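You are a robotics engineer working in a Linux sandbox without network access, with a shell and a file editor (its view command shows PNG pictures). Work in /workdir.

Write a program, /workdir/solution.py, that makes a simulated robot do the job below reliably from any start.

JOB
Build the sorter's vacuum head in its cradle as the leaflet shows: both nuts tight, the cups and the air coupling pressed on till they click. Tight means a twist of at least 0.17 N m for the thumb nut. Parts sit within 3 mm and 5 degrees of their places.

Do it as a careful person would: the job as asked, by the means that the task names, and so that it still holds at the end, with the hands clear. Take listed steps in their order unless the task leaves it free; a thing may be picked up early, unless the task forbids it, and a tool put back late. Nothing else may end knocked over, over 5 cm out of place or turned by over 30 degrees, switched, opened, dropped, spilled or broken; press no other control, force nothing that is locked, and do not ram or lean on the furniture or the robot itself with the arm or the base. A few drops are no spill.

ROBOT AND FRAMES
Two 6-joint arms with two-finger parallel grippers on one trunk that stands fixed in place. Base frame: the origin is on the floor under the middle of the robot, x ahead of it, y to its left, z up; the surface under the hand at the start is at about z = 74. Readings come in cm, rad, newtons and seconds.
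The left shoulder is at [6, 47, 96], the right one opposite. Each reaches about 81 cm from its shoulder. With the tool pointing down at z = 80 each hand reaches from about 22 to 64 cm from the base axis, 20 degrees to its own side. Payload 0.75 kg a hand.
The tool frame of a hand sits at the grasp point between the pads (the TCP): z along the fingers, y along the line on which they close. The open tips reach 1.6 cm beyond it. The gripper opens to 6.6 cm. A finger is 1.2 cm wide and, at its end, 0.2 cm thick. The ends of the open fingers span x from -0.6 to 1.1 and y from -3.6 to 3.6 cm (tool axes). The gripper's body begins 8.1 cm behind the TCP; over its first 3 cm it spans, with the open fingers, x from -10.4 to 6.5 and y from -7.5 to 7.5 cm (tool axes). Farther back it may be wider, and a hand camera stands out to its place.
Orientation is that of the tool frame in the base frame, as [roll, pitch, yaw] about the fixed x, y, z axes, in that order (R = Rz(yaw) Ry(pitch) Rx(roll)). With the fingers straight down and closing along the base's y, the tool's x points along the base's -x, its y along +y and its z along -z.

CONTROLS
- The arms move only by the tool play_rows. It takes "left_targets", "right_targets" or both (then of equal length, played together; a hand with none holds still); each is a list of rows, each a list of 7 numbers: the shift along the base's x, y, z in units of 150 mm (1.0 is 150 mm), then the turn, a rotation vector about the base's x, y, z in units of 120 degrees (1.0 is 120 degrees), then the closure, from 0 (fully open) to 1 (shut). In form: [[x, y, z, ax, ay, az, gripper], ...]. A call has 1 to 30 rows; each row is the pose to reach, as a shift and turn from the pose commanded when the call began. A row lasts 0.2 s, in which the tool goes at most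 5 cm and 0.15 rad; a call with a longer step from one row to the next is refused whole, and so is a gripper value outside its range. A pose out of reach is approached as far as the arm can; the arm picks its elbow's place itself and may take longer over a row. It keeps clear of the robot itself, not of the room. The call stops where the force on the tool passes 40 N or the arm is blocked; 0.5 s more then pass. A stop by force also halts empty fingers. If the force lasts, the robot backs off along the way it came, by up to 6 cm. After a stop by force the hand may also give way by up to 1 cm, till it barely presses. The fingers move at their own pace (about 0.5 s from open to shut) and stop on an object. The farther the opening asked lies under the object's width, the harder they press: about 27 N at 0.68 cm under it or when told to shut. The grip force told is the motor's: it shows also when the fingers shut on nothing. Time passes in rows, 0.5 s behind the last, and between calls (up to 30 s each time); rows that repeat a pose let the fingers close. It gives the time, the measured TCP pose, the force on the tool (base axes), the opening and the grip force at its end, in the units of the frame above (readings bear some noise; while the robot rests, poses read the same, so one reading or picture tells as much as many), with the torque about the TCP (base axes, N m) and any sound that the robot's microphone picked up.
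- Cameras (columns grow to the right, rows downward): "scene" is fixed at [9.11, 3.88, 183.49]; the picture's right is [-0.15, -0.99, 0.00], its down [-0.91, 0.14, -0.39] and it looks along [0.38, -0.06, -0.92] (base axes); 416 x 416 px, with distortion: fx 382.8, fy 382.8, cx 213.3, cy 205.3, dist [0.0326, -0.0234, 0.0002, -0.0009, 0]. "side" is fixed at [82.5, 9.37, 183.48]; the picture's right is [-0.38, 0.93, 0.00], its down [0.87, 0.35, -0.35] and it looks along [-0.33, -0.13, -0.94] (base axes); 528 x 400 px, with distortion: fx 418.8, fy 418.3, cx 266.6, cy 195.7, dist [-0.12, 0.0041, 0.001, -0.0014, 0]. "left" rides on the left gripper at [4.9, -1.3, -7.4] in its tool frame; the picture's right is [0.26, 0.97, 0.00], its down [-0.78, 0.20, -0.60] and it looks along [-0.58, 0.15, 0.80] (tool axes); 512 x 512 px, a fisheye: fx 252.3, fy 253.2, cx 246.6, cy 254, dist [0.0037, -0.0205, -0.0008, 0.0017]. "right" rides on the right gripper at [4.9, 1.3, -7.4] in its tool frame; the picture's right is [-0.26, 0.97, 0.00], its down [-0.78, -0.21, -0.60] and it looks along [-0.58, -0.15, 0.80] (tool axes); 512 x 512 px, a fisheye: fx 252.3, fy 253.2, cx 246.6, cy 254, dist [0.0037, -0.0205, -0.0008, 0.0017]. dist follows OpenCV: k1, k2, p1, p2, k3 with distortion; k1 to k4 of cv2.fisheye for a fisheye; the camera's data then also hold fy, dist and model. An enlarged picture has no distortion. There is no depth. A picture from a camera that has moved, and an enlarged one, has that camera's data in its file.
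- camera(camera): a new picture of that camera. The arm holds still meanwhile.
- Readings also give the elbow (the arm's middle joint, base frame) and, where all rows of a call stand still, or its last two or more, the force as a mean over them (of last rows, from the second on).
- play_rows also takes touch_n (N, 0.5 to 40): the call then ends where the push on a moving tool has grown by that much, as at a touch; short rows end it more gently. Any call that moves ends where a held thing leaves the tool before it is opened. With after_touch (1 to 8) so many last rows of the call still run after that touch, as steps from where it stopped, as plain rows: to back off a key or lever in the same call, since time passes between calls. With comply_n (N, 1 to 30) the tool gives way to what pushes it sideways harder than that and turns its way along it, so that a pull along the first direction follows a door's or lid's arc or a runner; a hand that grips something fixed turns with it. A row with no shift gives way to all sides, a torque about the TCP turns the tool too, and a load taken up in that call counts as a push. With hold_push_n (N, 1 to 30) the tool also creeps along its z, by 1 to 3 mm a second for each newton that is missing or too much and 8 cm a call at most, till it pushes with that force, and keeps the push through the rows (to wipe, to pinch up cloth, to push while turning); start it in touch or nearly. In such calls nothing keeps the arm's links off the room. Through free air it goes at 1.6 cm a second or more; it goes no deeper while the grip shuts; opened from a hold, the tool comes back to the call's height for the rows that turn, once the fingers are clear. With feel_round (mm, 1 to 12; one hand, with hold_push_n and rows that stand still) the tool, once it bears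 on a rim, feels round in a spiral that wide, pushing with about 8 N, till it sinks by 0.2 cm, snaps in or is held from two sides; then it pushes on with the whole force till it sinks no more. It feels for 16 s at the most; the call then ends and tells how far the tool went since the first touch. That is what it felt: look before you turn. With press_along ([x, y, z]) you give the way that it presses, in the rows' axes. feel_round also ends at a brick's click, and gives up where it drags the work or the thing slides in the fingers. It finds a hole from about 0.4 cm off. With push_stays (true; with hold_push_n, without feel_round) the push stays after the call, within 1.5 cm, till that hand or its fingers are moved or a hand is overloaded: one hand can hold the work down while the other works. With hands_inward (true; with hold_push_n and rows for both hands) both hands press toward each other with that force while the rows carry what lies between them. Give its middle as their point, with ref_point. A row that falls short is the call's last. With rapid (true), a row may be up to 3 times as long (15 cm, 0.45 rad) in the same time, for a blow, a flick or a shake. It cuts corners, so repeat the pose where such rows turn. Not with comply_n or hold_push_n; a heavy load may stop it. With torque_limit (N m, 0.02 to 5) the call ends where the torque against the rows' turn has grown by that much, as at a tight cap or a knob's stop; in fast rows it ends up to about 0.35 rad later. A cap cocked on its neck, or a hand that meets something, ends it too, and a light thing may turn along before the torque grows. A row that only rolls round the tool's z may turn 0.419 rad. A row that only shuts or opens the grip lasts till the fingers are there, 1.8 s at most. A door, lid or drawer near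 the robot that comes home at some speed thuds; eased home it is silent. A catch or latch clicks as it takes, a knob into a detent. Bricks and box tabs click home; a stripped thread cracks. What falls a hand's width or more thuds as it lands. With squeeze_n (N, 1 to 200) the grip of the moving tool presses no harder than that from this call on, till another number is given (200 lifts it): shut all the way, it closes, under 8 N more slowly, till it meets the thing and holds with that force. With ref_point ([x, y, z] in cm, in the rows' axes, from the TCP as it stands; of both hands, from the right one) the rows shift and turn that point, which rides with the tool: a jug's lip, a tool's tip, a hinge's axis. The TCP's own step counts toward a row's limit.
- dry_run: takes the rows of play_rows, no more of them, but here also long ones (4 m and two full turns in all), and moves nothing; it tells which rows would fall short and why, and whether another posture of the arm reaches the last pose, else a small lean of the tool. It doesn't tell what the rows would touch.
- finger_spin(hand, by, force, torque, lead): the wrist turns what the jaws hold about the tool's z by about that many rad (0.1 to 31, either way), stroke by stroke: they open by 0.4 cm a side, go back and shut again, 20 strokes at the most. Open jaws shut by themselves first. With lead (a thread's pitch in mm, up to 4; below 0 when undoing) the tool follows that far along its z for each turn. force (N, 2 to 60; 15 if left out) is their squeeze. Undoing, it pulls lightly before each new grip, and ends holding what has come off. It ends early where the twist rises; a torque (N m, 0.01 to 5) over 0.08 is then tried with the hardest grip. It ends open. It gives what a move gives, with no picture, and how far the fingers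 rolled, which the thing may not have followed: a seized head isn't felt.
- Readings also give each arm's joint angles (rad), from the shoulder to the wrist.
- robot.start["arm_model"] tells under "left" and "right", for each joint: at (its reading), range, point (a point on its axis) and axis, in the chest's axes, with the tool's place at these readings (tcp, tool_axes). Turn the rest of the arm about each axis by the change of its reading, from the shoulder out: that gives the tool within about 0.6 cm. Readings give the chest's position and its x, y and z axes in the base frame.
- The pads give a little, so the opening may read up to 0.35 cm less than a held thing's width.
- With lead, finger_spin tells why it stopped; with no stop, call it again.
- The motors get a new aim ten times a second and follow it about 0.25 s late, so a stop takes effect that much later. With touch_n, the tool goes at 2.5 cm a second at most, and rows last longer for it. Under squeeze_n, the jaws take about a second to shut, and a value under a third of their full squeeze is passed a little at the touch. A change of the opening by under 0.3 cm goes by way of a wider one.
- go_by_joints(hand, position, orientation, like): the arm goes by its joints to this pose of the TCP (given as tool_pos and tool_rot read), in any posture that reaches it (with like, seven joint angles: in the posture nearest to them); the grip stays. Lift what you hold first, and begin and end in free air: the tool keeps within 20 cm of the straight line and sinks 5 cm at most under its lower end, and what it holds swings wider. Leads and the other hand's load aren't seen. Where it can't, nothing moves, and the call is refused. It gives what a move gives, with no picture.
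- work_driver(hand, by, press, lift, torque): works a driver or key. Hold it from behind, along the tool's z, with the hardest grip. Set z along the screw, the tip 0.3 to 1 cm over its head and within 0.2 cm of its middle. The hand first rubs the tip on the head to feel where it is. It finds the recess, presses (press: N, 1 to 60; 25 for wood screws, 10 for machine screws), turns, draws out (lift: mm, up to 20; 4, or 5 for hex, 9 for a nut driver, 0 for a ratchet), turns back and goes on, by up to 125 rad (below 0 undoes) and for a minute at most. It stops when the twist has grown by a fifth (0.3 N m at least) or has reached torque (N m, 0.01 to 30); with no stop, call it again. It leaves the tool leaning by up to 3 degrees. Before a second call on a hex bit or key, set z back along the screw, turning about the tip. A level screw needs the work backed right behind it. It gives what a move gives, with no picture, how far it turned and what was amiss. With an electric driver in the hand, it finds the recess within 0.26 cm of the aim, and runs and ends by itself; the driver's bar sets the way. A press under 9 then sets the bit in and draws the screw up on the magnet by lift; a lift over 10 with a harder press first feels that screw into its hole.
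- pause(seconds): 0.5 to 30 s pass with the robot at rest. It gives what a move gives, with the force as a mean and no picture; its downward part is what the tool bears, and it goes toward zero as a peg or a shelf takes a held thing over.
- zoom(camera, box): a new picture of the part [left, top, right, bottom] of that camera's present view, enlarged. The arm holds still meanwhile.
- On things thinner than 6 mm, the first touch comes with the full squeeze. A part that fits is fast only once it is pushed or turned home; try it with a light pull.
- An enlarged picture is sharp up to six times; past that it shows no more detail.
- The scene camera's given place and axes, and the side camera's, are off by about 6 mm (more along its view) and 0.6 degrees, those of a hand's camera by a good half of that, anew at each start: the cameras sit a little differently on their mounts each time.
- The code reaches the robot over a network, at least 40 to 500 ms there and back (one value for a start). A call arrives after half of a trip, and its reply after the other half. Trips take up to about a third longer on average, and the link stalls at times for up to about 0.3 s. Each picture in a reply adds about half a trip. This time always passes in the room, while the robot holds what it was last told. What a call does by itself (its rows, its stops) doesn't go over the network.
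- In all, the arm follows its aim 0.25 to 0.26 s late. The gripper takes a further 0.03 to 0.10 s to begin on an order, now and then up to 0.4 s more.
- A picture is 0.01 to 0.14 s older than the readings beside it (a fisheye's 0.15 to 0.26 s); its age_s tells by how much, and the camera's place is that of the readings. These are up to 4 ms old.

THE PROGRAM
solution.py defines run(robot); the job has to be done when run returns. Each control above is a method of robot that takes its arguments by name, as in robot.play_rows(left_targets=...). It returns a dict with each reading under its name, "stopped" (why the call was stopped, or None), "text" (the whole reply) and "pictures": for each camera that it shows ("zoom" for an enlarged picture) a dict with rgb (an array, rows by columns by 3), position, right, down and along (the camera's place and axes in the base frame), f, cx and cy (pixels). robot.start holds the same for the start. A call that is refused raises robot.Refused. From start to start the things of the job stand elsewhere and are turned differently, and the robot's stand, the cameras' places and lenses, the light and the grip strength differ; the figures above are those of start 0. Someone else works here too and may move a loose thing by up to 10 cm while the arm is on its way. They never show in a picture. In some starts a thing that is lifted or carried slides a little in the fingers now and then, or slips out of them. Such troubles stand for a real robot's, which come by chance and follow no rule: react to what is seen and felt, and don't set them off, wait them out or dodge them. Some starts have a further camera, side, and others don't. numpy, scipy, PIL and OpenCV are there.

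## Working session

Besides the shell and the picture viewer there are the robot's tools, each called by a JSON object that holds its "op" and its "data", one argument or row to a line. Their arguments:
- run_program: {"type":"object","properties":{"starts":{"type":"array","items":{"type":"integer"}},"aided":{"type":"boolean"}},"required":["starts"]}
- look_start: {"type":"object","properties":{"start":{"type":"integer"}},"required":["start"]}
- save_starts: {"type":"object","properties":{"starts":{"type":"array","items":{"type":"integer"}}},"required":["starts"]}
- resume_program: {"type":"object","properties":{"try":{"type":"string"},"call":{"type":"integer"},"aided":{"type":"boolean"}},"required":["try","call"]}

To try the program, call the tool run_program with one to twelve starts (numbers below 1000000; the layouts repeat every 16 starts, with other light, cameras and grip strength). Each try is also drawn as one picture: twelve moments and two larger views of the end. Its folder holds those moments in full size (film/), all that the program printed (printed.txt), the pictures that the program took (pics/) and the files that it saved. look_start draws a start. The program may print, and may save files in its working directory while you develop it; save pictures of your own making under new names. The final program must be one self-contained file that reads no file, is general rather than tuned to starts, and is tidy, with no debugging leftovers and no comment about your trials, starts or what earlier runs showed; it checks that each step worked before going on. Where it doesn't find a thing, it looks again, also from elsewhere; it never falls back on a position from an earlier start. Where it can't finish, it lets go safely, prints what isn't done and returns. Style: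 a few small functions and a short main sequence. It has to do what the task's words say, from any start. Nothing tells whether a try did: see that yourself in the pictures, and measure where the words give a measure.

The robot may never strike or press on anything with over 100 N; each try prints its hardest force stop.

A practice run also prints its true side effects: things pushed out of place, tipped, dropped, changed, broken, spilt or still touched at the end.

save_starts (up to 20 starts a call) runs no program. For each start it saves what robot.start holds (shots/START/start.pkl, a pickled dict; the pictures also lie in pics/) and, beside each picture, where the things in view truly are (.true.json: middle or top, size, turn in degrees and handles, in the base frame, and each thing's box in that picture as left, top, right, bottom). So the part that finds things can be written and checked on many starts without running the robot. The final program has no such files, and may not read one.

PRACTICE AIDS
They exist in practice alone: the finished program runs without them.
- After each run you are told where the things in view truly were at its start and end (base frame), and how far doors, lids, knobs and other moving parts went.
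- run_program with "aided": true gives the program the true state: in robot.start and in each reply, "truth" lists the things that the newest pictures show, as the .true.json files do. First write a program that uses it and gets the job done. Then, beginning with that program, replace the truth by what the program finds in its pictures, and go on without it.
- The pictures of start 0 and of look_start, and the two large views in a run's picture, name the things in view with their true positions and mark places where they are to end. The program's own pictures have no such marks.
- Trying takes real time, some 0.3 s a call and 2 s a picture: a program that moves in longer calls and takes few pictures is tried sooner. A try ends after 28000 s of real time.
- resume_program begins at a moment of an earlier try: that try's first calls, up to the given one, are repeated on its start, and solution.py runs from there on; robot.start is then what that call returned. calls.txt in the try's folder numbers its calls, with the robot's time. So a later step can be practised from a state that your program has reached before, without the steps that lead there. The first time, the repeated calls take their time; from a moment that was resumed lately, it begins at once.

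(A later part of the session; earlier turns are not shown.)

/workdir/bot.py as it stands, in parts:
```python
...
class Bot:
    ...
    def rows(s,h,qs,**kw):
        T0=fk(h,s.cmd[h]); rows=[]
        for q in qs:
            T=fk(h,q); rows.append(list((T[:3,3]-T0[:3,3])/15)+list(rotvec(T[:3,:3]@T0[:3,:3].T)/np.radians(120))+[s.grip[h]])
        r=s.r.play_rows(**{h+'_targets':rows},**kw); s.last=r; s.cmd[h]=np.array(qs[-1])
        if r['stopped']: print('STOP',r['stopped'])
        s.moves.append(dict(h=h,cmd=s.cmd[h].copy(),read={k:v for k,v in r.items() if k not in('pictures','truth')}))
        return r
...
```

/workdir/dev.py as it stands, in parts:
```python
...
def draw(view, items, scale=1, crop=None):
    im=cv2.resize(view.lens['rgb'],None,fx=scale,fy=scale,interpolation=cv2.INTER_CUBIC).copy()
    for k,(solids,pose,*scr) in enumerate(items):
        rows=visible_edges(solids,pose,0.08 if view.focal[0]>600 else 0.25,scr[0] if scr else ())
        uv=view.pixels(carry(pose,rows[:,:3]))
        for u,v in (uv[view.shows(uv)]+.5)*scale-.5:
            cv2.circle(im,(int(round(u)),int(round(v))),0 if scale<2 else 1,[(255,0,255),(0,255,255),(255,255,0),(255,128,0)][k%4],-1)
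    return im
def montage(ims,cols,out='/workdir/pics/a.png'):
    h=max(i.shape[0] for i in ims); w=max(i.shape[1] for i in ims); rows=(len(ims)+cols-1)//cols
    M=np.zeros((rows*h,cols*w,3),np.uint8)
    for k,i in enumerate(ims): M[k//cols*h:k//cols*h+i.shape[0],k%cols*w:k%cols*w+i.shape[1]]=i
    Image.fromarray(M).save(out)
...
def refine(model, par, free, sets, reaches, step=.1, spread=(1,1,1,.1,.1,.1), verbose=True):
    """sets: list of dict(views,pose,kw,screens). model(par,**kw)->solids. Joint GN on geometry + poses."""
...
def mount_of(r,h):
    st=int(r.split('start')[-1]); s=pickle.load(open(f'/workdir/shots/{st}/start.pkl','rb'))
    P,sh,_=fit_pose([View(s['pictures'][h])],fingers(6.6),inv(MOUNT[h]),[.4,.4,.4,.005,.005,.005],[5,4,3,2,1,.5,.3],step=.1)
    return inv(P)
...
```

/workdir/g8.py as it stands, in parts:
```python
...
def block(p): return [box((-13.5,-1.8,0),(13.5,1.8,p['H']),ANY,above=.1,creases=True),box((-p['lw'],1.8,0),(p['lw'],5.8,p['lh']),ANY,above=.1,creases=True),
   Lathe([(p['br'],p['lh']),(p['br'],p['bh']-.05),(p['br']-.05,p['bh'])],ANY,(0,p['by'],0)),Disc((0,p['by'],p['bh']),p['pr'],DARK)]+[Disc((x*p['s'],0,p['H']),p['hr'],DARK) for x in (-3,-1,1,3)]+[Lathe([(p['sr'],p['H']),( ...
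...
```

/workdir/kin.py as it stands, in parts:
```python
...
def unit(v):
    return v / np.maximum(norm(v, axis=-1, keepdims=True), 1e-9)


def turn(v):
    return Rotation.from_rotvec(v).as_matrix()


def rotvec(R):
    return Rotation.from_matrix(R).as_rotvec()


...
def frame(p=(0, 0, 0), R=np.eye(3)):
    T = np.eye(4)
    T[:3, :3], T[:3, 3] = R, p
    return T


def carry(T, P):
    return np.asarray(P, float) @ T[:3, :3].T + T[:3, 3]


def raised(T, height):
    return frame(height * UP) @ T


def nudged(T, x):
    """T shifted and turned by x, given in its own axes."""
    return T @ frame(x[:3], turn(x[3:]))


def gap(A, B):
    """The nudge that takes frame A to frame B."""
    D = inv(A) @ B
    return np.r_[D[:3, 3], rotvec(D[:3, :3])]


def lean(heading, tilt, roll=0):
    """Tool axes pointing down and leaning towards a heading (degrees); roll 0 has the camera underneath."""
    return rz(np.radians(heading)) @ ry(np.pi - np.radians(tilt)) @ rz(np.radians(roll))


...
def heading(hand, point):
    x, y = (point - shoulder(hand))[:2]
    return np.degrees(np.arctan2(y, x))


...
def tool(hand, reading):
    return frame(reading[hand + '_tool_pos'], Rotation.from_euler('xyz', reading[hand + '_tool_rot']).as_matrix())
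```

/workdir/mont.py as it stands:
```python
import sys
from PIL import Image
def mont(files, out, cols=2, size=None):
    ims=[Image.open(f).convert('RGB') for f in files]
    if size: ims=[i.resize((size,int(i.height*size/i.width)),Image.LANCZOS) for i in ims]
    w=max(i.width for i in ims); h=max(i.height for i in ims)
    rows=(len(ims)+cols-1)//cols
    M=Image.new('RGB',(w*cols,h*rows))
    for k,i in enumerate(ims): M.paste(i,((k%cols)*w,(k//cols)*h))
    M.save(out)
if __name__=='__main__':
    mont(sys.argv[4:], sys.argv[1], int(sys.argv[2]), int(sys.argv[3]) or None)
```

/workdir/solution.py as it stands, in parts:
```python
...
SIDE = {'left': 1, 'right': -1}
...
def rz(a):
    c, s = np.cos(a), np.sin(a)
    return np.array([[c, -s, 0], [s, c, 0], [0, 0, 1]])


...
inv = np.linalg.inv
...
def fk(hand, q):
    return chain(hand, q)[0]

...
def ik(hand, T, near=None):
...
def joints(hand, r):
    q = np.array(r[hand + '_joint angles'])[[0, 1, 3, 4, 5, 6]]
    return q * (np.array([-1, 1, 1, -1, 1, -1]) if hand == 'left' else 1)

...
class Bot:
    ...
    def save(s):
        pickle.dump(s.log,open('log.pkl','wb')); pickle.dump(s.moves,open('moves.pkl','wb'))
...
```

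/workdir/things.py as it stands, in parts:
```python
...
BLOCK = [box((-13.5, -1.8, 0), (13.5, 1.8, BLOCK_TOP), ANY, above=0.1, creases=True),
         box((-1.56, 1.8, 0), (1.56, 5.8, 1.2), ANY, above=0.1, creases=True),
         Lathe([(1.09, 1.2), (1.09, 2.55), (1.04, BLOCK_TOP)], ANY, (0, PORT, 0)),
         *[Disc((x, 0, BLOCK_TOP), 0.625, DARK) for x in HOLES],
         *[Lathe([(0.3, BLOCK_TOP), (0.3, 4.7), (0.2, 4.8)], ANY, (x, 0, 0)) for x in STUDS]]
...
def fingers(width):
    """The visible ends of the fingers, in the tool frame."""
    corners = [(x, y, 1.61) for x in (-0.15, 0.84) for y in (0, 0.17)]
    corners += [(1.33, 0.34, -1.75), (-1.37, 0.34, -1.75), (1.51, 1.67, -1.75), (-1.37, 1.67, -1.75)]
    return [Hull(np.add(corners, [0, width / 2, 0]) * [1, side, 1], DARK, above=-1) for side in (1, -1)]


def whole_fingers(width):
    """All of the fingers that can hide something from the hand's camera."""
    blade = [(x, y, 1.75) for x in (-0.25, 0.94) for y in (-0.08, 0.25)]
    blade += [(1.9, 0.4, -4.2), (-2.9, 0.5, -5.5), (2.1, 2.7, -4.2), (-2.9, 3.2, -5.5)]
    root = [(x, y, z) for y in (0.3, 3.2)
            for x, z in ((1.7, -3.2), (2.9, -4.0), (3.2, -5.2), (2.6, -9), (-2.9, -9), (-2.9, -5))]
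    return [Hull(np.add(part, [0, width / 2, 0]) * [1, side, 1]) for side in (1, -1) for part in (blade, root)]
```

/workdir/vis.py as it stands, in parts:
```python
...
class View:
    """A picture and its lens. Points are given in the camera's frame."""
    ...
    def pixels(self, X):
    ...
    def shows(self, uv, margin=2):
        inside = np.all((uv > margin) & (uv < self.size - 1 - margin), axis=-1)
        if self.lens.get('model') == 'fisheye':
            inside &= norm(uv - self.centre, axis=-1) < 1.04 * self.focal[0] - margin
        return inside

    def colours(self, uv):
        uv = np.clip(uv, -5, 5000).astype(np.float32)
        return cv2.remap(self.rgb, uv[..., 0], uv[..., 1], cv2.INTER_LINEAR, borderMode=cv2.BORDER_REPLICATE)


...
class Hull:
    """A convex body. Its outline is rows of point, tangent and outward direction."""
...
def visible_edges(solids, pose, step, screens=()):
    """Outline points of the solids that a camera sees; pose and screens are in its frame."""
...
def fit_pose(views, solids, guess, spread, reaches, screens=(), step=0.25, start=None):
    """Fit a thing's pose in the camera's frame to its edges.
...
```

```bash
cd /workdir && cat > arm.py <<'E'


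# ---------------------------------------------------------------- the arms

class Trouble(Exception):
    """A step did not work."""


def reachable(hand, pose, offsets=0.0, spare=0.0):
    """Whether the joints keep clear of their limits and of the wrist's dead point."""
    q = ik(hand, pose) - offsets
    return q[1] < 1.2 - spare and q[2] > 0.42 and abs(q[3]) < 2.0 and 0.25 < q[4] < 2.1 and abs(q[5]) < 2.97


def spaced(poses, stride, swing):
    """Thin a dense path out to rows that start and end gently."""
    steps = [max(norm(g[:3]) / stride, norm(g[3:]) / swing) for g in map(gap, poses, poses[1:])]
    way = np.r_[0, np.cumsum(steps)]
    count = int(way[-1]) + 2
    pace = np.minimum(np.minimum(np.arange(count) + 1, count - np.arange(count)) / 2, 1)
    return [poses[i] for i in np.minimum(np.searchsorted(way, way[-1] * np.cumsum(pace) / pace.sum()), len(steps))]


def line(start, goal, count=100):
    x = gap(start, goal)
    return [nudged(start, t * x) for t in np.linspace(0, 1, count + 1)]


class Arm:
    """An arm and its camera. Poses are true ones: the readings corrected by the joints' offsets."""

    def __init__(self, robot, hand):
        self.robot, self.hand, self.reading = robot, hand, robot.start
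        self.offsets, self.closure = np.zeros(6), 0.0
        self.told_mount = inv(tool(hand, robot.start)) @ View(robot.start['pictures'][hand]).pose
        self.mount = self.told_mount

    @property
    def angles(self):
        return ik(self.hand, tool(self.hand, self.reading)) + self.offsets

    @property
    def pose(self):
        return fk(self.hand, self.angles)

    @property
    def width(self):
        return self.reading[self.hand + '_width']

    def reaches(self, pose, spare=0.0):
        return reachable(self.hand, pose, self.offsets, spare)

    def rows(self, poses):
        here, rows = tool(self.hand, self.reading), []
        for pose in poses:
            q = ik(self.hand, pose)
            aim = fk(self.hand, q - self.offsets) @ inv(fk(self.hand, q)) @ pose
            swing = rotvec(aim[:3, :3] @ here[:3, :3].T)
            rows.append([*(aim[:3, 3] - here[:3, 3]) / 15, *swing / np.radians(120), self.closure])
        return np.array(rows).tolist()

    def play(self, poses, **options):
        for first in range(0, len(poses), 20):
            targets = {self.hand + '_targets': self.rows(poses[first:first + 20])}
            self.reading = self.robot.play_rows(**targets, **options)
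            if self.reading['stopped']:
                break
        return self.reading

    def slide(self, *goals, stride=2.0, **options):
        """Move along straight lines."""
        path = [pose for a, b in zip((self.pose, *goals), goals) for pose in line(a, b)]
        return self.play(spaced(path, stride, 0.12), **options)

    def swing(self, *postures):
        """Move by the joints."""
        path = [fk(self.hand, q) for a, b in zip((self.angles, *postures), postures) for q in np.linspace(a, b, 150)]
        return self.play(spaced(path, 4.0, 0.13))

    def travel(self, goal):
        """Go to a pose by way of a raised and drawn-in posture."""
        start, end = self.angles, ik(self.hand, goal)
        self.swing(*(np.r_[q[0], 0.45, 1.45, q[3:]] for q in (start, end)), end - [0, 0.03, 0, 0, 0, 0])
        self.settle(goal, 0.4)

    def settle(self, goal, within=0.1):
        for _ in range(5):
            off = gap(self.pose, goal)
            if norm(off[:3]) < within and norm(off[3:]) < 0.01 + within / 20:
                break
            self.slide(goal)

    def grip(self, width, **options):
        self.closure = float(np.clip(1 - width / 6.6, 0, 1))
        return self.play([self.pose], **options)

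    def look(self, points=None, margin=25):
        """A picture from the hand, enlarged round the given points."""
        if points is None:
            view = View(self.robot.camera(camera=self.hand)['pictures'][self.hand])
        else:
            whole = View(self.robot.start['pictures'][self.hand])
            uv = whole.pixels(carry(inv(self.pose @ self.mount), points))
            half = np.clip(np.ptp(uv, axis=0).max() / 2 + margin, 45, 170)
            middle = np.clip((uv.min(axis=0) + uv.max(axis=0)) / 2, half, whole.size - half)
            frame_box = [int(v) for v in (*middle - half, *middle + half)]
            view = View(self.robot.zoom(camera=self.hand, box=frame_box)['pictures']['zoom'])
        view.angles = ik(self.hand, view.pose @ inv(self.told_mount))
        view.pose = fk(self.hand, view.angles + self.offsets) @ self.mount
        view.screens = [(whole_fingers(self.width), inv(self.mount))]
        return view


def locate(view, solids, guess, spread, reaches=(3, 2, 1, 0.6, 0.4, 0.3), screens=(), step=0.15):
    """A thing's place in the room from one picture, and the share of its outline that fits."""
    eye = inv(view.pose)
    screens = [*view.screens, *((others, eye @ place) for others, place in screens)]
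    pose, share, _ = fit_pose([view], solids, eye @ guess, spread, reaches, screens, step)
    return view.pose @ pose, share


def find_mount(arm):
    """Where the camera really sits on the hand, from the outline of the fingers."""
    view = arm.look(carry(arm.pose, [(0.3, y, 1) for y in (-3.6, 3.6)]))
    spread = [0.4] * 3 + [0.005] * 3
    pose, share, _ = fit_pose([view], fingers(arm.width), inv(arm.told_mount), spread, [5, 4, 3, 2, 1, 0.5, 0.3], step=0.1)
    arm.mount = inv(pose)
    return share


def edge_score(view, rows, pose):
    uv, ahead, outside = (view.pixels(carry(pose, rows[:, :3] + 0.01 * d)) for d in (0, rows[:, 3:6], rows[:, 6:9]))
    normal = unit((ahead - uv)[:, ::-1] * [1, -1])
    normal *= np.sign(np.sum(normal * (outside - uv), axis=1))[:, None]
    drop = view.colours((uv - 5 * normal)[None])[0] - view.colours((uv + 5 * normal)[None])[0]
    return np.sum(np.clip(np.sum(drop * rows[:, 9:12], axis=1), -30, 60) * view.shows(uv))


def sight_cradle(arm, cradle):
    """Measure the cradle from the hand, which may still be turned some degrees from where it is read."""
    view = arm.look()
    guess = inv(view.pose) @ cradle
    rows = visible_edges(CRADLE, guess, 0.8, view.screens)
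    turns = itertools.product(np.arange(-0.15, 0.16, 0.03), repeat=3)
    guesses = sorted((frame(R=turn(t)) @ guess for t in turns), key=lambda g: -edge_score(view, rows, g))
    fits = [fit_pose([view], CRADLE, g, [3] * 3 + [0.1] * 3, [4, 3, 2, 1.5, 1, 0.6, 0.4], view.screens, 0.4) for g in guesses[:5]]
    pose, share, information = max(fits, key=lambda fit: fit[1])
    weight = np.linalg.cholesky(inv(inv(information) + np.diag(np.repeat([0.05, 0.002], 3) ** 2))).T
    return (arm, view.angles, pose, weight), share


def fit_offsets(arms, sightings, cradle):
    """Set the joints' offsets that explain all sightings of the cradle, and give its place."""
    spread = np.r_[np.tile([0.03, 0.02, 0.03, 0.06, 0.03, 0.06], 2), 2, 2, 0.03]

    def misfit(x):
        for arm, offsets in zip(arms, x[:12].reshape(2, 6)):
            arm.offsets = offsets.copy()
        place = nudged(cradle, np.r_[x[12:14], 0, 0, 0, x[14]])
        errors = [weight @ gap(seen, inv(fk(arm.hand, q + arm.offsets) @ arm.mount) @ place) for arm, q, seen, weight in sightings]
        return np.concatenate([*errors, x / spread]), place

    return misfit(least_squares(lambda x: misfit(x)[0], np.zeros(15), x_scale=spread, loss='soft_l1', f_scale=2).x)[1]


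def aimed(arm, target, distance, turned, tilt, roll):
    """The tool pose from which the hand's camera looks at a point."""
    R = lean(heading(arm.hand, target) + turned, tilt, roll)
    camera = frame(R=R) @ arm.mount
    return frame(target - distance * unit(camera[:3, 2] - 0.25 * R[:, 0]) - camera[:3, 3], R)


def park(arm):
    arm.swing(np.r_[arm.angles[0], 0.2, 1.6, arm.angles[3:]], np.array([0.15 * SIDE[arm.hand], -0.25, 1.85, 0, 1.5, 0]))
E
cat > t3.py <<'E'
exec(open('dev.py').read()); exec(open('arm.py').read())
class R: start=pickle.load(open('shots/0/start.pkl','rb'))
for h in SIDE:
    a=Arm(R,h); s=SIDE[h]
    print(h,'park',fk(h,np.array([0.15 * s, -0.25, 1.85, 0, 1.5, 0]))[:3,3], fk(h,np.array([0, .45, 1.45, 0, 1.2, 0]))[:3,3])
    for tgt,d,tu,ti,ro in [((58,0,75),27,0,10,0),((58,2*s,75),26,40*s,15,0),((58,2*s,75),24,-30*s,20,0),((58,3*s,75),26,30*s,45,180),((58,3*s,75),24,-35*s,45,180),((58,3*s,75),24,0,25,60*s)]:
        T=aimed(a,np.array(tgt,float),d,tu,ti,ro); q=ik(h,T); print(T[:3,3],np.degrees(q).round(0),reachable(h,T,0,.05))
E
export OMP_NUM_THREADS=1 OPENBLAS_NUM_THREADS=1; python t3.py
```

```text
left park [ 34.838  51.358 105.707] [53.631 47.    90.767]
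[44.537  9.119 83.666] [-45.  38.  76.   1.  55.  -3.] True
[42.039  0.111 81.746] [-57.  52.  55.  14.  65. -61.] True
[51.434 15.228 79.52 ] [-30.  42.  80. -19.  44.  52.] True
[60.468  4.72  92.169] [-44.  51.  47.  32.  48. 131.] True
[60.341  1.451 90.187] [ -32.   68.   17.  -33.   63. -130.] False
[55.898 17.417 80.124] [-29.  42.  81.  -9.  33.  77.] True
right park [ 34.838 -51.358 105.707] [ 53.631 -47.     90.767]
[44.521 -9.041 83.593] [45. 39. 76. -1. 55.  3.] True
[42.084 -0.043 81.677] [ 57.  52.  54. -14.  65.  61.] True
[ 51.389 -15.158  79.455] [ 30.  42.  80.  19.  44. -52.] True
[60.516 -4.78  92.095] [  44.   51.   47.  -33.   48. -131.] True
[60.414 -1.432 90.112] [ 32.  70.  14.  32.  64. 131.] False
[ 55.858 -17.378  80.034] [ 29.  42.  81.   9.  33. -77.] True
```

```bash
cd /workdir && python - <<'E'
s=open('arm.py').read()
a=s.index('def aimed'); b=s.index('def park')
s=s[:a]+'''def aimed(arm, target, distance, turned, tilt, roll):
    """The tool pose that points at a target from a distance."""
    side = SIDE[arm.hand]
    R = lean(heading(arm.hand, target) + turned * side, tilt, roll * side)
    return frame(target - distance * R[:, 2], R)


def calibrate(arms, cradle):
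    """Find what each arm's readings are off by, looking at the cradle from several postures."""
    sightings = []
    for arm in arms:
        for posture in ((20, 0, 40, 0), (13, 35, 38, 0), (13, -35, 38, 0), (13, 20, 32, 160)):
            arm.travel(aimed(arm, carry(cradle, (0, 1, 0)), *posture))
            sighting, share = sight_cradle(arm, cradle)
            print(arm.hand, share)
            if share > 0.8:
                sightings.append(sighting)
        park(arm)
    return fit_offsets(arms, sightings, cradle)


'''+s[b:]
open('arm.py','w').write(s)
E
cat > t3.py <<'E'
exec(open('dev.py').read()); exec(open('arm.py').read())
class R: start=pickle.load(open('shots/0/start.pkl','rb'))
for h in SIDE:
    a=Arm(R,h); s=SIDE[h]
    for p in ((20, 0, 40, 0), (13, 35, 38, 0), (13, -35, 38, 0), (13, 20, 32, 160)):
        T=aimed(a,np.array((58,0,74.)),*p); q=ik(h,T); print(T[:3,3],np.degrees(q).round(0),reachable(h,T,0,.05))
# block place/pick feasibility
seat=frame((57,0,75.16),rz(-np.pi/2))
for d in (2.5,3,4,5,6,7,9):
  for t in range(10,70,2):
    T=seat@frame((-d,0,2.6),lean(0,t,180))
    if reachable('left',T,0,.02) and reachable('left',raised(T,3)): print(d,t,np.degrees(ik('left',T)).round(0)); break
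for name,p,h in (('port',(61.4,0,80.5),'right'),('s-6.9',(57,-6.9,81),'right'),('s-2.3',(57,-2.3,81),'right'),('s2.3',(57,2.3,81),'right'),('s6.9',(57,6.9,81),'right'),('nut',(57,-11.8,81.5),'right')):
  for t in range(0,70,1):
    p=np.array(p);T=frame(p,lean(heading(h,p),t,0))
    if reachable(h,T,0,.02) and reachable(h,raised(T,3)): print(name,t,np.degrees(ik(h,T)).round(0)); break
E
python t3.py
```

```text
[48.463  8.62  89.321] [-42.  27.  95.  -0.  19.   0.] True
[50.058  0.99  84.244] [-54.  50.  61.  38.  48. -68.] True
[56.214  7.802 84.244] [-30.  50.  61. -38.  48.  68.] True
[51.618  2.593 85.025] [-48.  46.  64.  20.  42. 122.] True
[48.463 -8.62  89.321] [42. 27. 95.  0. 19. -0.] True
[50.058 -0.99  84.244] [ 54.  50.  61. -38.  48.  68.] True
[56.214 -7.802 84.244] [ 30.  50.  61.  38.  48. -68.] True
[51.618 -2.593 85.025] [  48.   46.   64.  -20.   42. -122.] True
5 42 [-29.  67.  41. -44.  57. -99.]
6 36 [ -30.   67.   39.  -36.   60. -105.]
7 30 [ -30.   67.   36.  -29.   63. -110.]
9 22 [ -31.   67.   34.  -20.   69. -115.]
port 43 [40. 67. 37. -0. 33. -0.]
s-6.9 15 [38. 66. 29.  0. 70. -0.]
s-2.3 24 [41. 66. 30.  0. 60. -0.]
s2.3 35 [44. 67. 33.  0. 45. -0.]
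s6.9 51 [47. 67. 40.  0. 22. -0.]
nut 7 [35. 64. 30.  0. 79. -0.]
```

```bash
cd /workdir && cat > dbg.py <<'E'


import pickle, time
from PIL import Image
np.set_printoptions(precision=2,suppress=True,linewidth=170)
_n=[0]
def snap(view,items,name):
    im=view.lens['rgb'].copy()
    for k,(solids,pose) in enumerate(items):
        pose=inv(view.pose)@pose
        rows=visible_edges(solids,pose,0.1 if view.focal[0]>500 else 0.3,getattr(view,'screens',()))
        uv=view.pixels(carry(pose,rows[:,:3]))
        for u,v in uv[view.shows(uv)]: im[int(round(v)),int(round(u))]=[(255,0,255),(0,255,255),(255,255,0),(255,128,0)][k%4]
    _n[0]+=1; Image.fromarray(im).save('o%03d_%s.png'%(_n[0],name))
def show(x): return '[%s | %s]'%(' '.join('%.2f'%v for v in x[:3]),' '.join('%.1f'%v for v in np.degrees(x[3:])))
def wgap(A,B): return np.r_[B[:3,3]-A[:3,3],rotvec(B[:3,:3]@A[:3,:3].T)]
def say(arm,tag,goal=None):
    r=arm.reading; h=arm.hand
    print('%s t=%.0f'%(tag,r['clock']),arm.pose[:3,3] if goal is None else show(wgap(goal,arm.pose)),'F',r[h+'_wrist_force'],'w',r[h+'_width'],'g',r[h+'_grip_force'],r['stopped'] or '',extra(r))
def extra(r):
    return ' / '.join(l for l in r['text'].split('\n') if not l.startswith(('clock','left_','right_','chest','left joints','right joints')))
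def truth(robot,cam='scene'):
    r=robot.camera(camera=cam); return r.get('truth')
def dump(arms,**kw):
    pickle.dump(dict(arms=[(a.offsets,a.mount,a.closure,a.told_mount) for a in arms],**kw),open('state.pkl','wb'))
class Timed:
    def __init__(s,r): s.r=r; s.t={}; s.start=r.start; s.Refused=r.Refused; s.n=0
    def __getattr__(s,k):
        f=getattr(s.r,k)
        def g(**kw):
            t=time.time(); out=f(**kw); a=s.t.setdefault(k,[0,0]); a[0]+=1; a[1]+=time.time()-t; s.n+=1; return out
        return g
E
cat > x1.py <<'E'
def run(robot):
    robot=Timed(robot)
    print(robot.start['truth'][0])
    arms=left,right=[Arm(robot,h) for h in SIDE]
    for a in arms:
        park(a); print(find_mount(a),show(gap(a.told_mount,a.mount)))
    cradle=calibrate(arms,frame((57,0,74),rz(-np.pi/2)))
    print(cradle[:3,3],[np.degrees(a.offsets) for a in arms],robot.n); dump(arms,cradle=cradle)
    R=rz(np.radians(-159)); block=frame(np.array([41.1,28.8,74])-2*R[:,1],R)
    grasp=frame((-6,0,2.5),lean(0,36,180))
    T=block@grasp; print(np.degrees(ik('left',T)))
    left.travel(raised(T,6)); say(left,'hover',raised(T,6))
    v=left.look(); block,sh=locate(v,BLOCK,block,[1,1,.1,.005,.005,.05]); print(sh,block[:3,3]); snap(v,[(BLOCK,block)],'block')
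    T=block@grasp
    left.grip(5.5); left.settle(raised(T,2.5)); left.slide(T,stride=1); left.settle(T); say(left,'down',T)
    left.grip(0); say(left,'shut',T)
    v=left.look(); b2,sh=locate(v,BLOCK,block,[1,1,1,.1,.1,.1]); print(sh,show(gap(block,b2))); snap(v,[(BLOCK,b2)],'held')
    held=inv(left.pose)@b2
    for z in (2,5,8):
        left.slide(raised(T,z),stride=1); say(left,'up',raised(T,z))
        v=left.look(); b2,sh=locate(v,BLOCK,left.pose@held,[1,1,1,.1,.3,.1],(8,6,4,3,2,1,.5)); print(sh,show(gap(held,inv(left.pose)@b2)),show(gap(block,b2))); snap(v,[(BLOCK,b2)],'held')
    print(robot.t)
    robot.zoom(camera='side',box=[330,100,528,300])
    right.travel(frame((38,-5,88),lean(80,60,0))); right.look()
    left.slide(T,stride=1); left.grip(6.6); left.slide(raised(T,8))
    left.travel(frame((40,15,88),lean(0,0,0)));right.look(); right.look(carry(left.pose,[(-12,0,-12),(8,0,2)]))
    print(robot.t)
E
cat > build.sh <<'E'
#!/bin/bash
# build.sh files... : kin vis things arm + given files -> solution.py
cd /workdir; cat kin.py vis.py things.py arm.py "$@" > solution.py; python -m py_compile solution.py && wc -l solution.py
E
chmod +x build.sh; ./build.sh dbg.py x1.py
```

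```text
592 solution.py
```

{"op": "run_program", "data": {
  "starts": [0],
  "aided": true
}}

```text
start 0: the program ran to its end; ended at 125 s after 71 calls; force stops 0; side effects: none; picture: runs/008_start0/film.png
truly, at the start (base frame, cm): manifold block middle [41.1, 28.8, 76.4], turned -159.0 degrees; brass stem middle [63.0, -23.0, 77.3], turned -90.0 degrees; brass stem middle [63.0, -27.5, 77.3], turned -90.0 degrees; brass stem middle [63.0, -32.0, 77.3], turned -90.0 degrees; brass stem middle [63.0, -36.5, 77.3], turned -90.0 degrees; keeper plate middle [63.0, 33.0, 75.8], turned -90.0 degrees; suction cup middle [48.9, -31.8, 75.3], turned -180.0 degrees; suction cup middle [42.6, -8.8, 75.3], turned -57.0 degrees; suction cup middle [68.4, -46.1, 75.3], turned 12.0 degrees; suction cup middle [57.4, -23.7, 75.3], turned 107.0 degrees; thumb nut middle [72.1, -34.2, 75.1], turned 6.0 degrees; thumb nut middle [50.8, 10.0, 75.1], turned 170.0 degrees; air coupling middle [43.0, -30.0, 76.1], turned 42.0 degrees
truly, at the end (base frame, cm): manifold block middle [41.6, 28.6, 76.4], turned -159.0 degrees; brass stem middle [63.0, -23.0, 77.3], turned -90.0 degrees; brass stem middle [63.0, -27.5, 77.3], turned -90.0 degrees; brass stem middle [63.0, -32.0, 77.3], turned -90.0 degrees; brass stem middle [63.0, -36.5, 77.3], turned -90.0 degrees; keeper plate middle [63.0, 33.0, 75.8], turned -90.0 degrees; suction cup middle [48.9, -31.8, 75.3], turned -180.0 degrees; suction cup middle [42.6, -8.8, 75.3], turned -57.0 degrees; suction cup middle [68.4, -46.1, 75.3], turned 12.0 degrees; suction cup middle [57.4, -23.7, 75.3], turned 107.0 degrees; thumb nut middle [72.1, -34.2, 75.1], turned 6.0 degrees; thumb nut middle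 [50.8, 10.0, 75.1], turned 170.0 degrees; air coupling middle [43.0, -30.0, 76.1], turned 42.0 degrees
{'name': 'manifold block', 'centre': [41.1, 28.8, 76.4], 'size': [27.0, 7.6, 4.8], 'yaw': -159.0, 'tilt': 0, 'foot_top_z': [74.0, 78.8]}
1.0 [-0.32 0.11 -0.23 | -0.0 0.1 -0.2]
1.0 [0.40 -0.57 -0.18 | -0.1 -0.0 -0.2]
left 0.9404255319148936
left 0.9008264462809917
left 0.9408866995073891
left 0.9902912621359223
right 0.8934426229508197
right 0.8688524590163934
right 0.9144385026737968
right 0.9694323144104804
[57.13  0.12 74.  ] [array([-1.15,  0.09,  0.09,  3.67, -0.95,  3.9 ]), array([ 0.26,  0.05, -0.22, -0.3 , -0.78,  2.47])] 39
[-11.08  51.95  72.9  -18.22  86.93 -25.88]
hover t=86 [0.03 0.24 -0.08 | 0.1 0.2 0.2] F [-7.5, 1.0, 0.6] w 6.6 g 0.0  
0.917900403768506 [40.66 30.91 73.92]
down t=96 [0.03 0.05 -0.02 | -0.2 -0.0 0.2] F [-7.2, 1.6, 2.5] w 5.5 g 0.0  
shut t=97 [0.15 0.10 -0.06 | -0.1 -0.1 0.0] F [-10.6, 2.0, 3.0] w 3.57 g 27.6  
0.9067796610169492 [-0.02 -0.00 -0.01 | -0.2 -0.1 -0.1]
up t=99 [-0.12 0.18 -1.62 | 0.3 0.7 0.3] F [10.3, -2.2, -10.6] w 3.58 g 27.3  
0.9003322259136213 [-0.06 -0.00 -0.18 | -0.1 1.9 0.0] [0.17 -0.18 0.32 | -1.1 1.2 0.3]
up t=102 [-0.15 0.09 -0.10 | 0.3 0.8 -0.1] F [-0.5, -0.3, -10.0] w 3.58 g 26.9  
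0.9551630434782609 [-0.71 0.04 -1.38 | 0.3 16.3 0.2] [-0.39 -0.14 3.64 | -0.7 15.4 -0.1]
up t=104 [0.07 0.07 -0.08 | 0.3 -0.1 0.2] F [0.5, 0.3, -8.9] w 3.58 g 26.7  
0.2725752508361204 [0.48 -0.11 -0.07 | -0.9 1.5 -0.7] [0.55 -0.13 7.89 | -1.5 1.6 -0.6]
{'play_rows': [43, 109.93990588188171], 'zoom': [2, 3.587826728820801], 'camera': [13, 20.629761695861816]}
{'play_rows': [52, 137.34994411468506], 'zoom': [4, 6.394933462142944], 'camera': [15, 23.583622455596924]}
```

```bash
cd /workdir; ls runs/008_start0 runs/008_start0/pics | tr '\n' ' '; P=runs/008_start0; python mont.py pics/a.png 4 480 $P/o001* $P/o002* $P/o004* $P/o005* $(ls $P/pics/*.png | tail -4)
```

```text
runs/008_start0: calls.txt film film.png o001_block.png o002_held.png o003_held.png o004_held.png o005_held.png pics printed.txt solution.py state.pkl  runs/008_start0/pics: 000_left.json 000_left.png 000_right.json 000_right.png 000_scene.json 000_scene.png 000_side.json 000_side.png 002_zoom.json 002_zoom.png 005_zoom.json 005_zoom.png 011_left.json 011_left.png 015_left.json 015_left.png 019_left.json 019_left.png 024_left.json 024_left.png 033_right.json 033_right.png 037_right.json 037_right.png 042_right.json 042_right.png 047_right.json 047_right.png 054_left.json 054_left.png 066_left.json 066_left.png 068_left.json 068_left.png 071_left.json 071_left.png 073_left.json 073_left.png 074_zoom.json 074_zoom.png 079_right.json 079_right.png 088_right.json 088_right.png 089_zoom.json 089_zoom.png 
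```

View /workdir/pics/a.png

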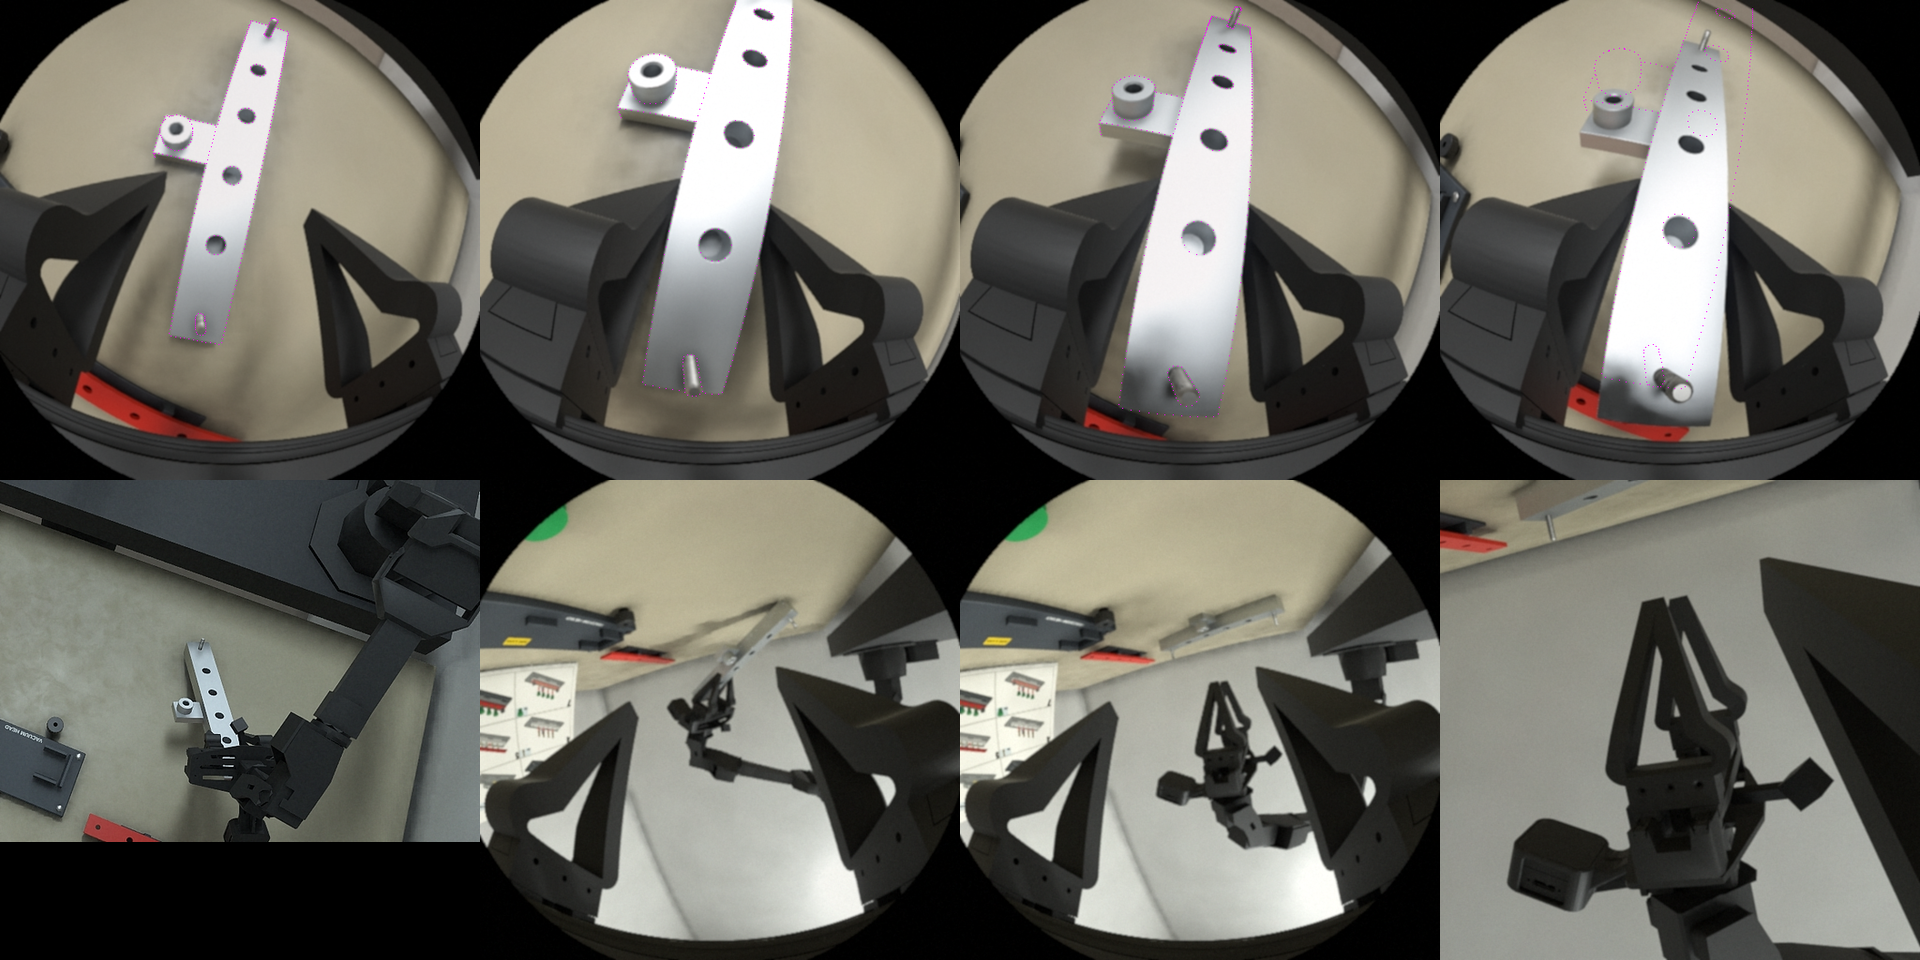

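```bash
cd /workdir && sed -n '30,50p' runs/008_start0/calls.txt | tr '\n' ';'; tail -3 runs/008_start0/calls.txt; cat > t3.py <<'E'
exec(open('dev.py').read()); exec(open('arm.py').read())
seat=frame((57,0,75.16),rz(-np.pi/2))
for d in (0,1,2):
 for t in range(25,60,5):
  for r in range(0,30):
    T=seat@frame((0,-1.8,0),turn([np.radians(r),0,0]))@frame((-d,1.8,1.5),lean(0,t,180))@frame((-.35,0,-1.6))
    if reachable('left',T,0,.0) and reachable('left',raised(T,3)): print(d,t,r,np.degrees(ik('left',T)).round(0),T[:3,3]); break
E
python t3.py; python - <<'E'
from PIL import Image
a=Image.open('/workdir/runs/001_start0/pics/008_zoom.png'); b=Image.open('/workdir/runs/001_start0/pics/006_zoom.png'); c=Image.open('/workdir/runs/001_start0/pics/010_zoom.png')
M=Image.new('RGB',(1800,600)); M.paste(a.crop((340,140,490,290)).resize((600,600),Image.BICUBIC).point(lambda v:min(255,v*2.2)),(0,0)); M.paste(b.crop((0,170,110,290)).resize((600,600),Image.BICUBIC).point(lambda v:min(255,v*2.2)),(600,0)); M.paste(c.crop((70,20,450,330)).resize((600,490),Image.BICUBIC).point(lambda v:min(255,v*1.8)),(1200,0)); M.save('/workdir/pics/a.png')
E
```

```text
30 62.2 s play_rows;31 63.3 s play_rows;32 64.4 s play_rows;33 64.6 s camera;34 69.8 s play_rows;35 71.0 s play_rows;36 72.3 s play_rows;37 72.5 s camera;38 77.8 s play_rows;39 80.8 s play_rows;40 84.8 s play_rows;41 85.9 s play_rows;42 86.0 s camera;43 87.5 s play_rows;44 88.7 s play_rows;45 89.8 s play_rows;46 90.9 s play_rows;47 92.0 s play_rows;48 93.1 s play_rows;49 94.6 s play_rows;50 95.7 s play_rows;69 124.2 s play_rows
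70 124.4 s camera
71 124.7 s zoom
0 25 13 [ -39.   69.   32.  -14.   55. -120.] [56.324  0.993 78.295]
0 30 11 [ -37.   68.   35.  -22.   52. -115.] [56.45   1.103 78.164]
0 35 9 [ -36.   68.   37.  -30.   51. -108.] [56.57   1.204 78.019]
0 40 7 [ -34.   68.   38.  -38.   51. -102.] [56.682  1.297 77.861]
0 45 6 [-33.  68.  40. -47.  50. -96.] [56.741  1.379 77.719]
0 50 6 [-31.  68.  43. -56.  49. -87.] [56.754  1.451 77.596]
0 55 7 [-31.  68.  47. -65.  48. -78.] [56.727  1.511 77.494]
1 25 11 [ -38.   68.   33.  -16.   56. -119.] [56.432  1.993 78.254]
1 30 9 [ -36.   68.   35.  -24.   54. -114.] [56.554  2.103 78.119]
1 35 7 [ -34.   68.   37.  -31.   53. -108.] [56.669  2.204 77.97 ]
1 40 5 [ -33.   68.   38.  -39.   53. -102.] [56.775  2.297 77.808]
1 45 4 [-31.  68.  41. -47.  52. -96.] [56.829  2.379 77.664]
1 50 4 [-30.  68.  44. -56.  51. -88.] [56.838  2.451 77.54 ]
1 55 5 [-29.  68.  47. -65.  50. -79.] [56.807  2.511 77.44 ]
2 25 9 [ -37.   68.   33.  -17.   58. -118.] [56.539  2.993 78.209]
2 30 7 [ -35.   67.   36.  -25.   56. -113.] [56.656  3.103 78.07 ]
2 35 5 [ -33.   68.   37.  -32.   55. -107.] [56.766  3.204 77.917]
2 40 3 [ -32.   68.   38.  -40.   55. -102.] [56.867  3.297 77.751]
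2 45 2 [-30.  68.  41. -48.  54. -96.] [56.916  3.379 77.605]
2 50 2 [-29.  68.  44. -56.  53. -89.] [56.92   3.451 77.482]
2 55 2 [-28.  69.  46. -64.  53. -81.] [56.925  3.511 77.353]
```

View /workdir/pics/a.png

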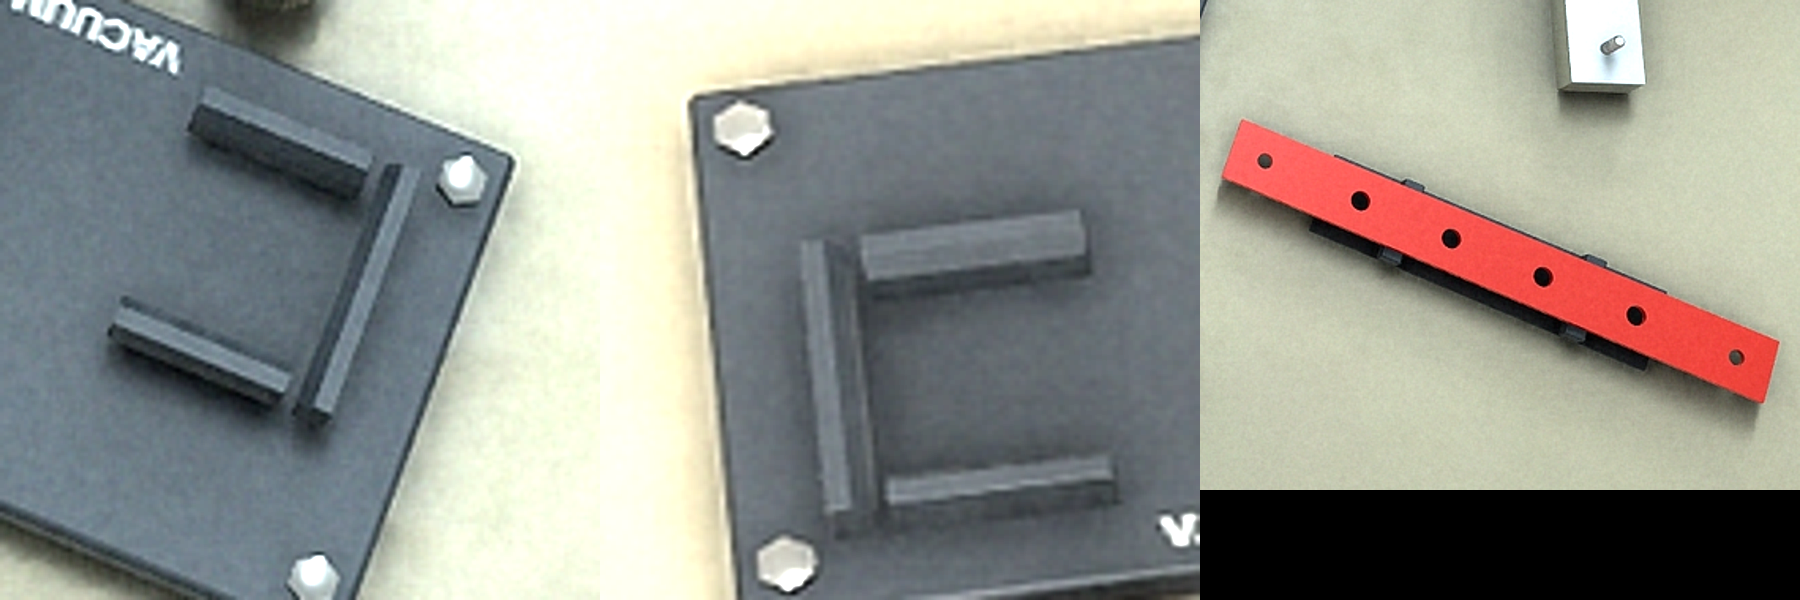

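```bash
cd /workdir && cat > t4.py <<'E'
exec(open('dev.py').read())
T0=frame((57,0,74),rz(-np.pi/2))
sets=[]
for r in ('runs/007_start0','runs/007_start5'):
  L=pickle.load(open(r+'/log.pkl','rb')); S=[s for s in pickle.load(open('cal.pkl','rb')) if s['r']==r]
  idx=[i for i,l in enumerate(L) if l['box'] is None]
  for i,s in zip(idx,S):
    if s['share']>.88 and norm((s['pose']@T0)[:3,3])<26: sets.append(dict(views=[View(L[i]['pic'])],pose=s['pose']@T0,screens=[(whole_fingers(6.6),inv(s['M']))],spread=[.02]*3+[.001]*3))
def wall(x0,x1,y0,y1,p,ch):
    h=1.16+p['h']; pts=[(x,y,z) for x in (x0,x1) for y in (y0,y1) for z in (1.1,h-p['cz'])]
    pts+=[(x,y,h) for x in (x0+ch[0],x1) for y in (y0+ch[1],y1)]
    return pts
def model(p):
    out=list(CRADLE)
    for sx in (1,-1):
        out.append(Hull(np.array(wall(p['e0'],p['e1'],-p['ew'],p['ew'],p,(p['c'],0)))*[sx,1,1],ANY,above=1.0,creases=True))
        for sy in (1,-1): out.append(Hull(np.array(wall(p['s0'],p['s1'],p['y0'],p['y1'],p,(0,p['c'])))*[sx,sy,1],ANY,above=1.0,creases=True))
    out.append(Hull(np.array(wall(-p['m'],p['m'],p['y0'],p['y1'],p,(0,p['c'])))*[1,-1,1],ANY,above=1.0,creases=True))
    return out
par=dict(h=1.0,cz=.4,c=.3,e0=13.6,e1=14.4,ew=2.4,s0=9.6,s1=13.3,y0=1.9,y1=2.7,m=1.8)
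print(len(sets))
for S in sets: S['guess']=S['pose']
refine(model,par,list(par),sets,[1,.8,.6,.5,.4,.3,.3,.3],step=.25)
sets.sort(key=lambda S:norm(S['pose'][:3,3]))
montage([np.clip(draw(S['views'][0],[(model(par),S['pose'],S['screens'])],2)[:700]*1.8,0,255).astype(np.uint8) for S in sets[:2]],2)
E
export OMP_NUM_THREADS=1 OPENBLAS_NUM_THREADS=1; time python t4.py
```

```text
23
res 0.28 share 0.80 h=1.423(5) cz=0.450(7) c=0.225(4) e0=13.652(4) e1=14.281(4) ew=2.576(6) s0=9.723(6) s1=13.303(5) y0=1.907(2) y1=2.580(2) m=1.923(10)
real	0m27.688s
user	0m27.336s
sys	0m0.288s
```

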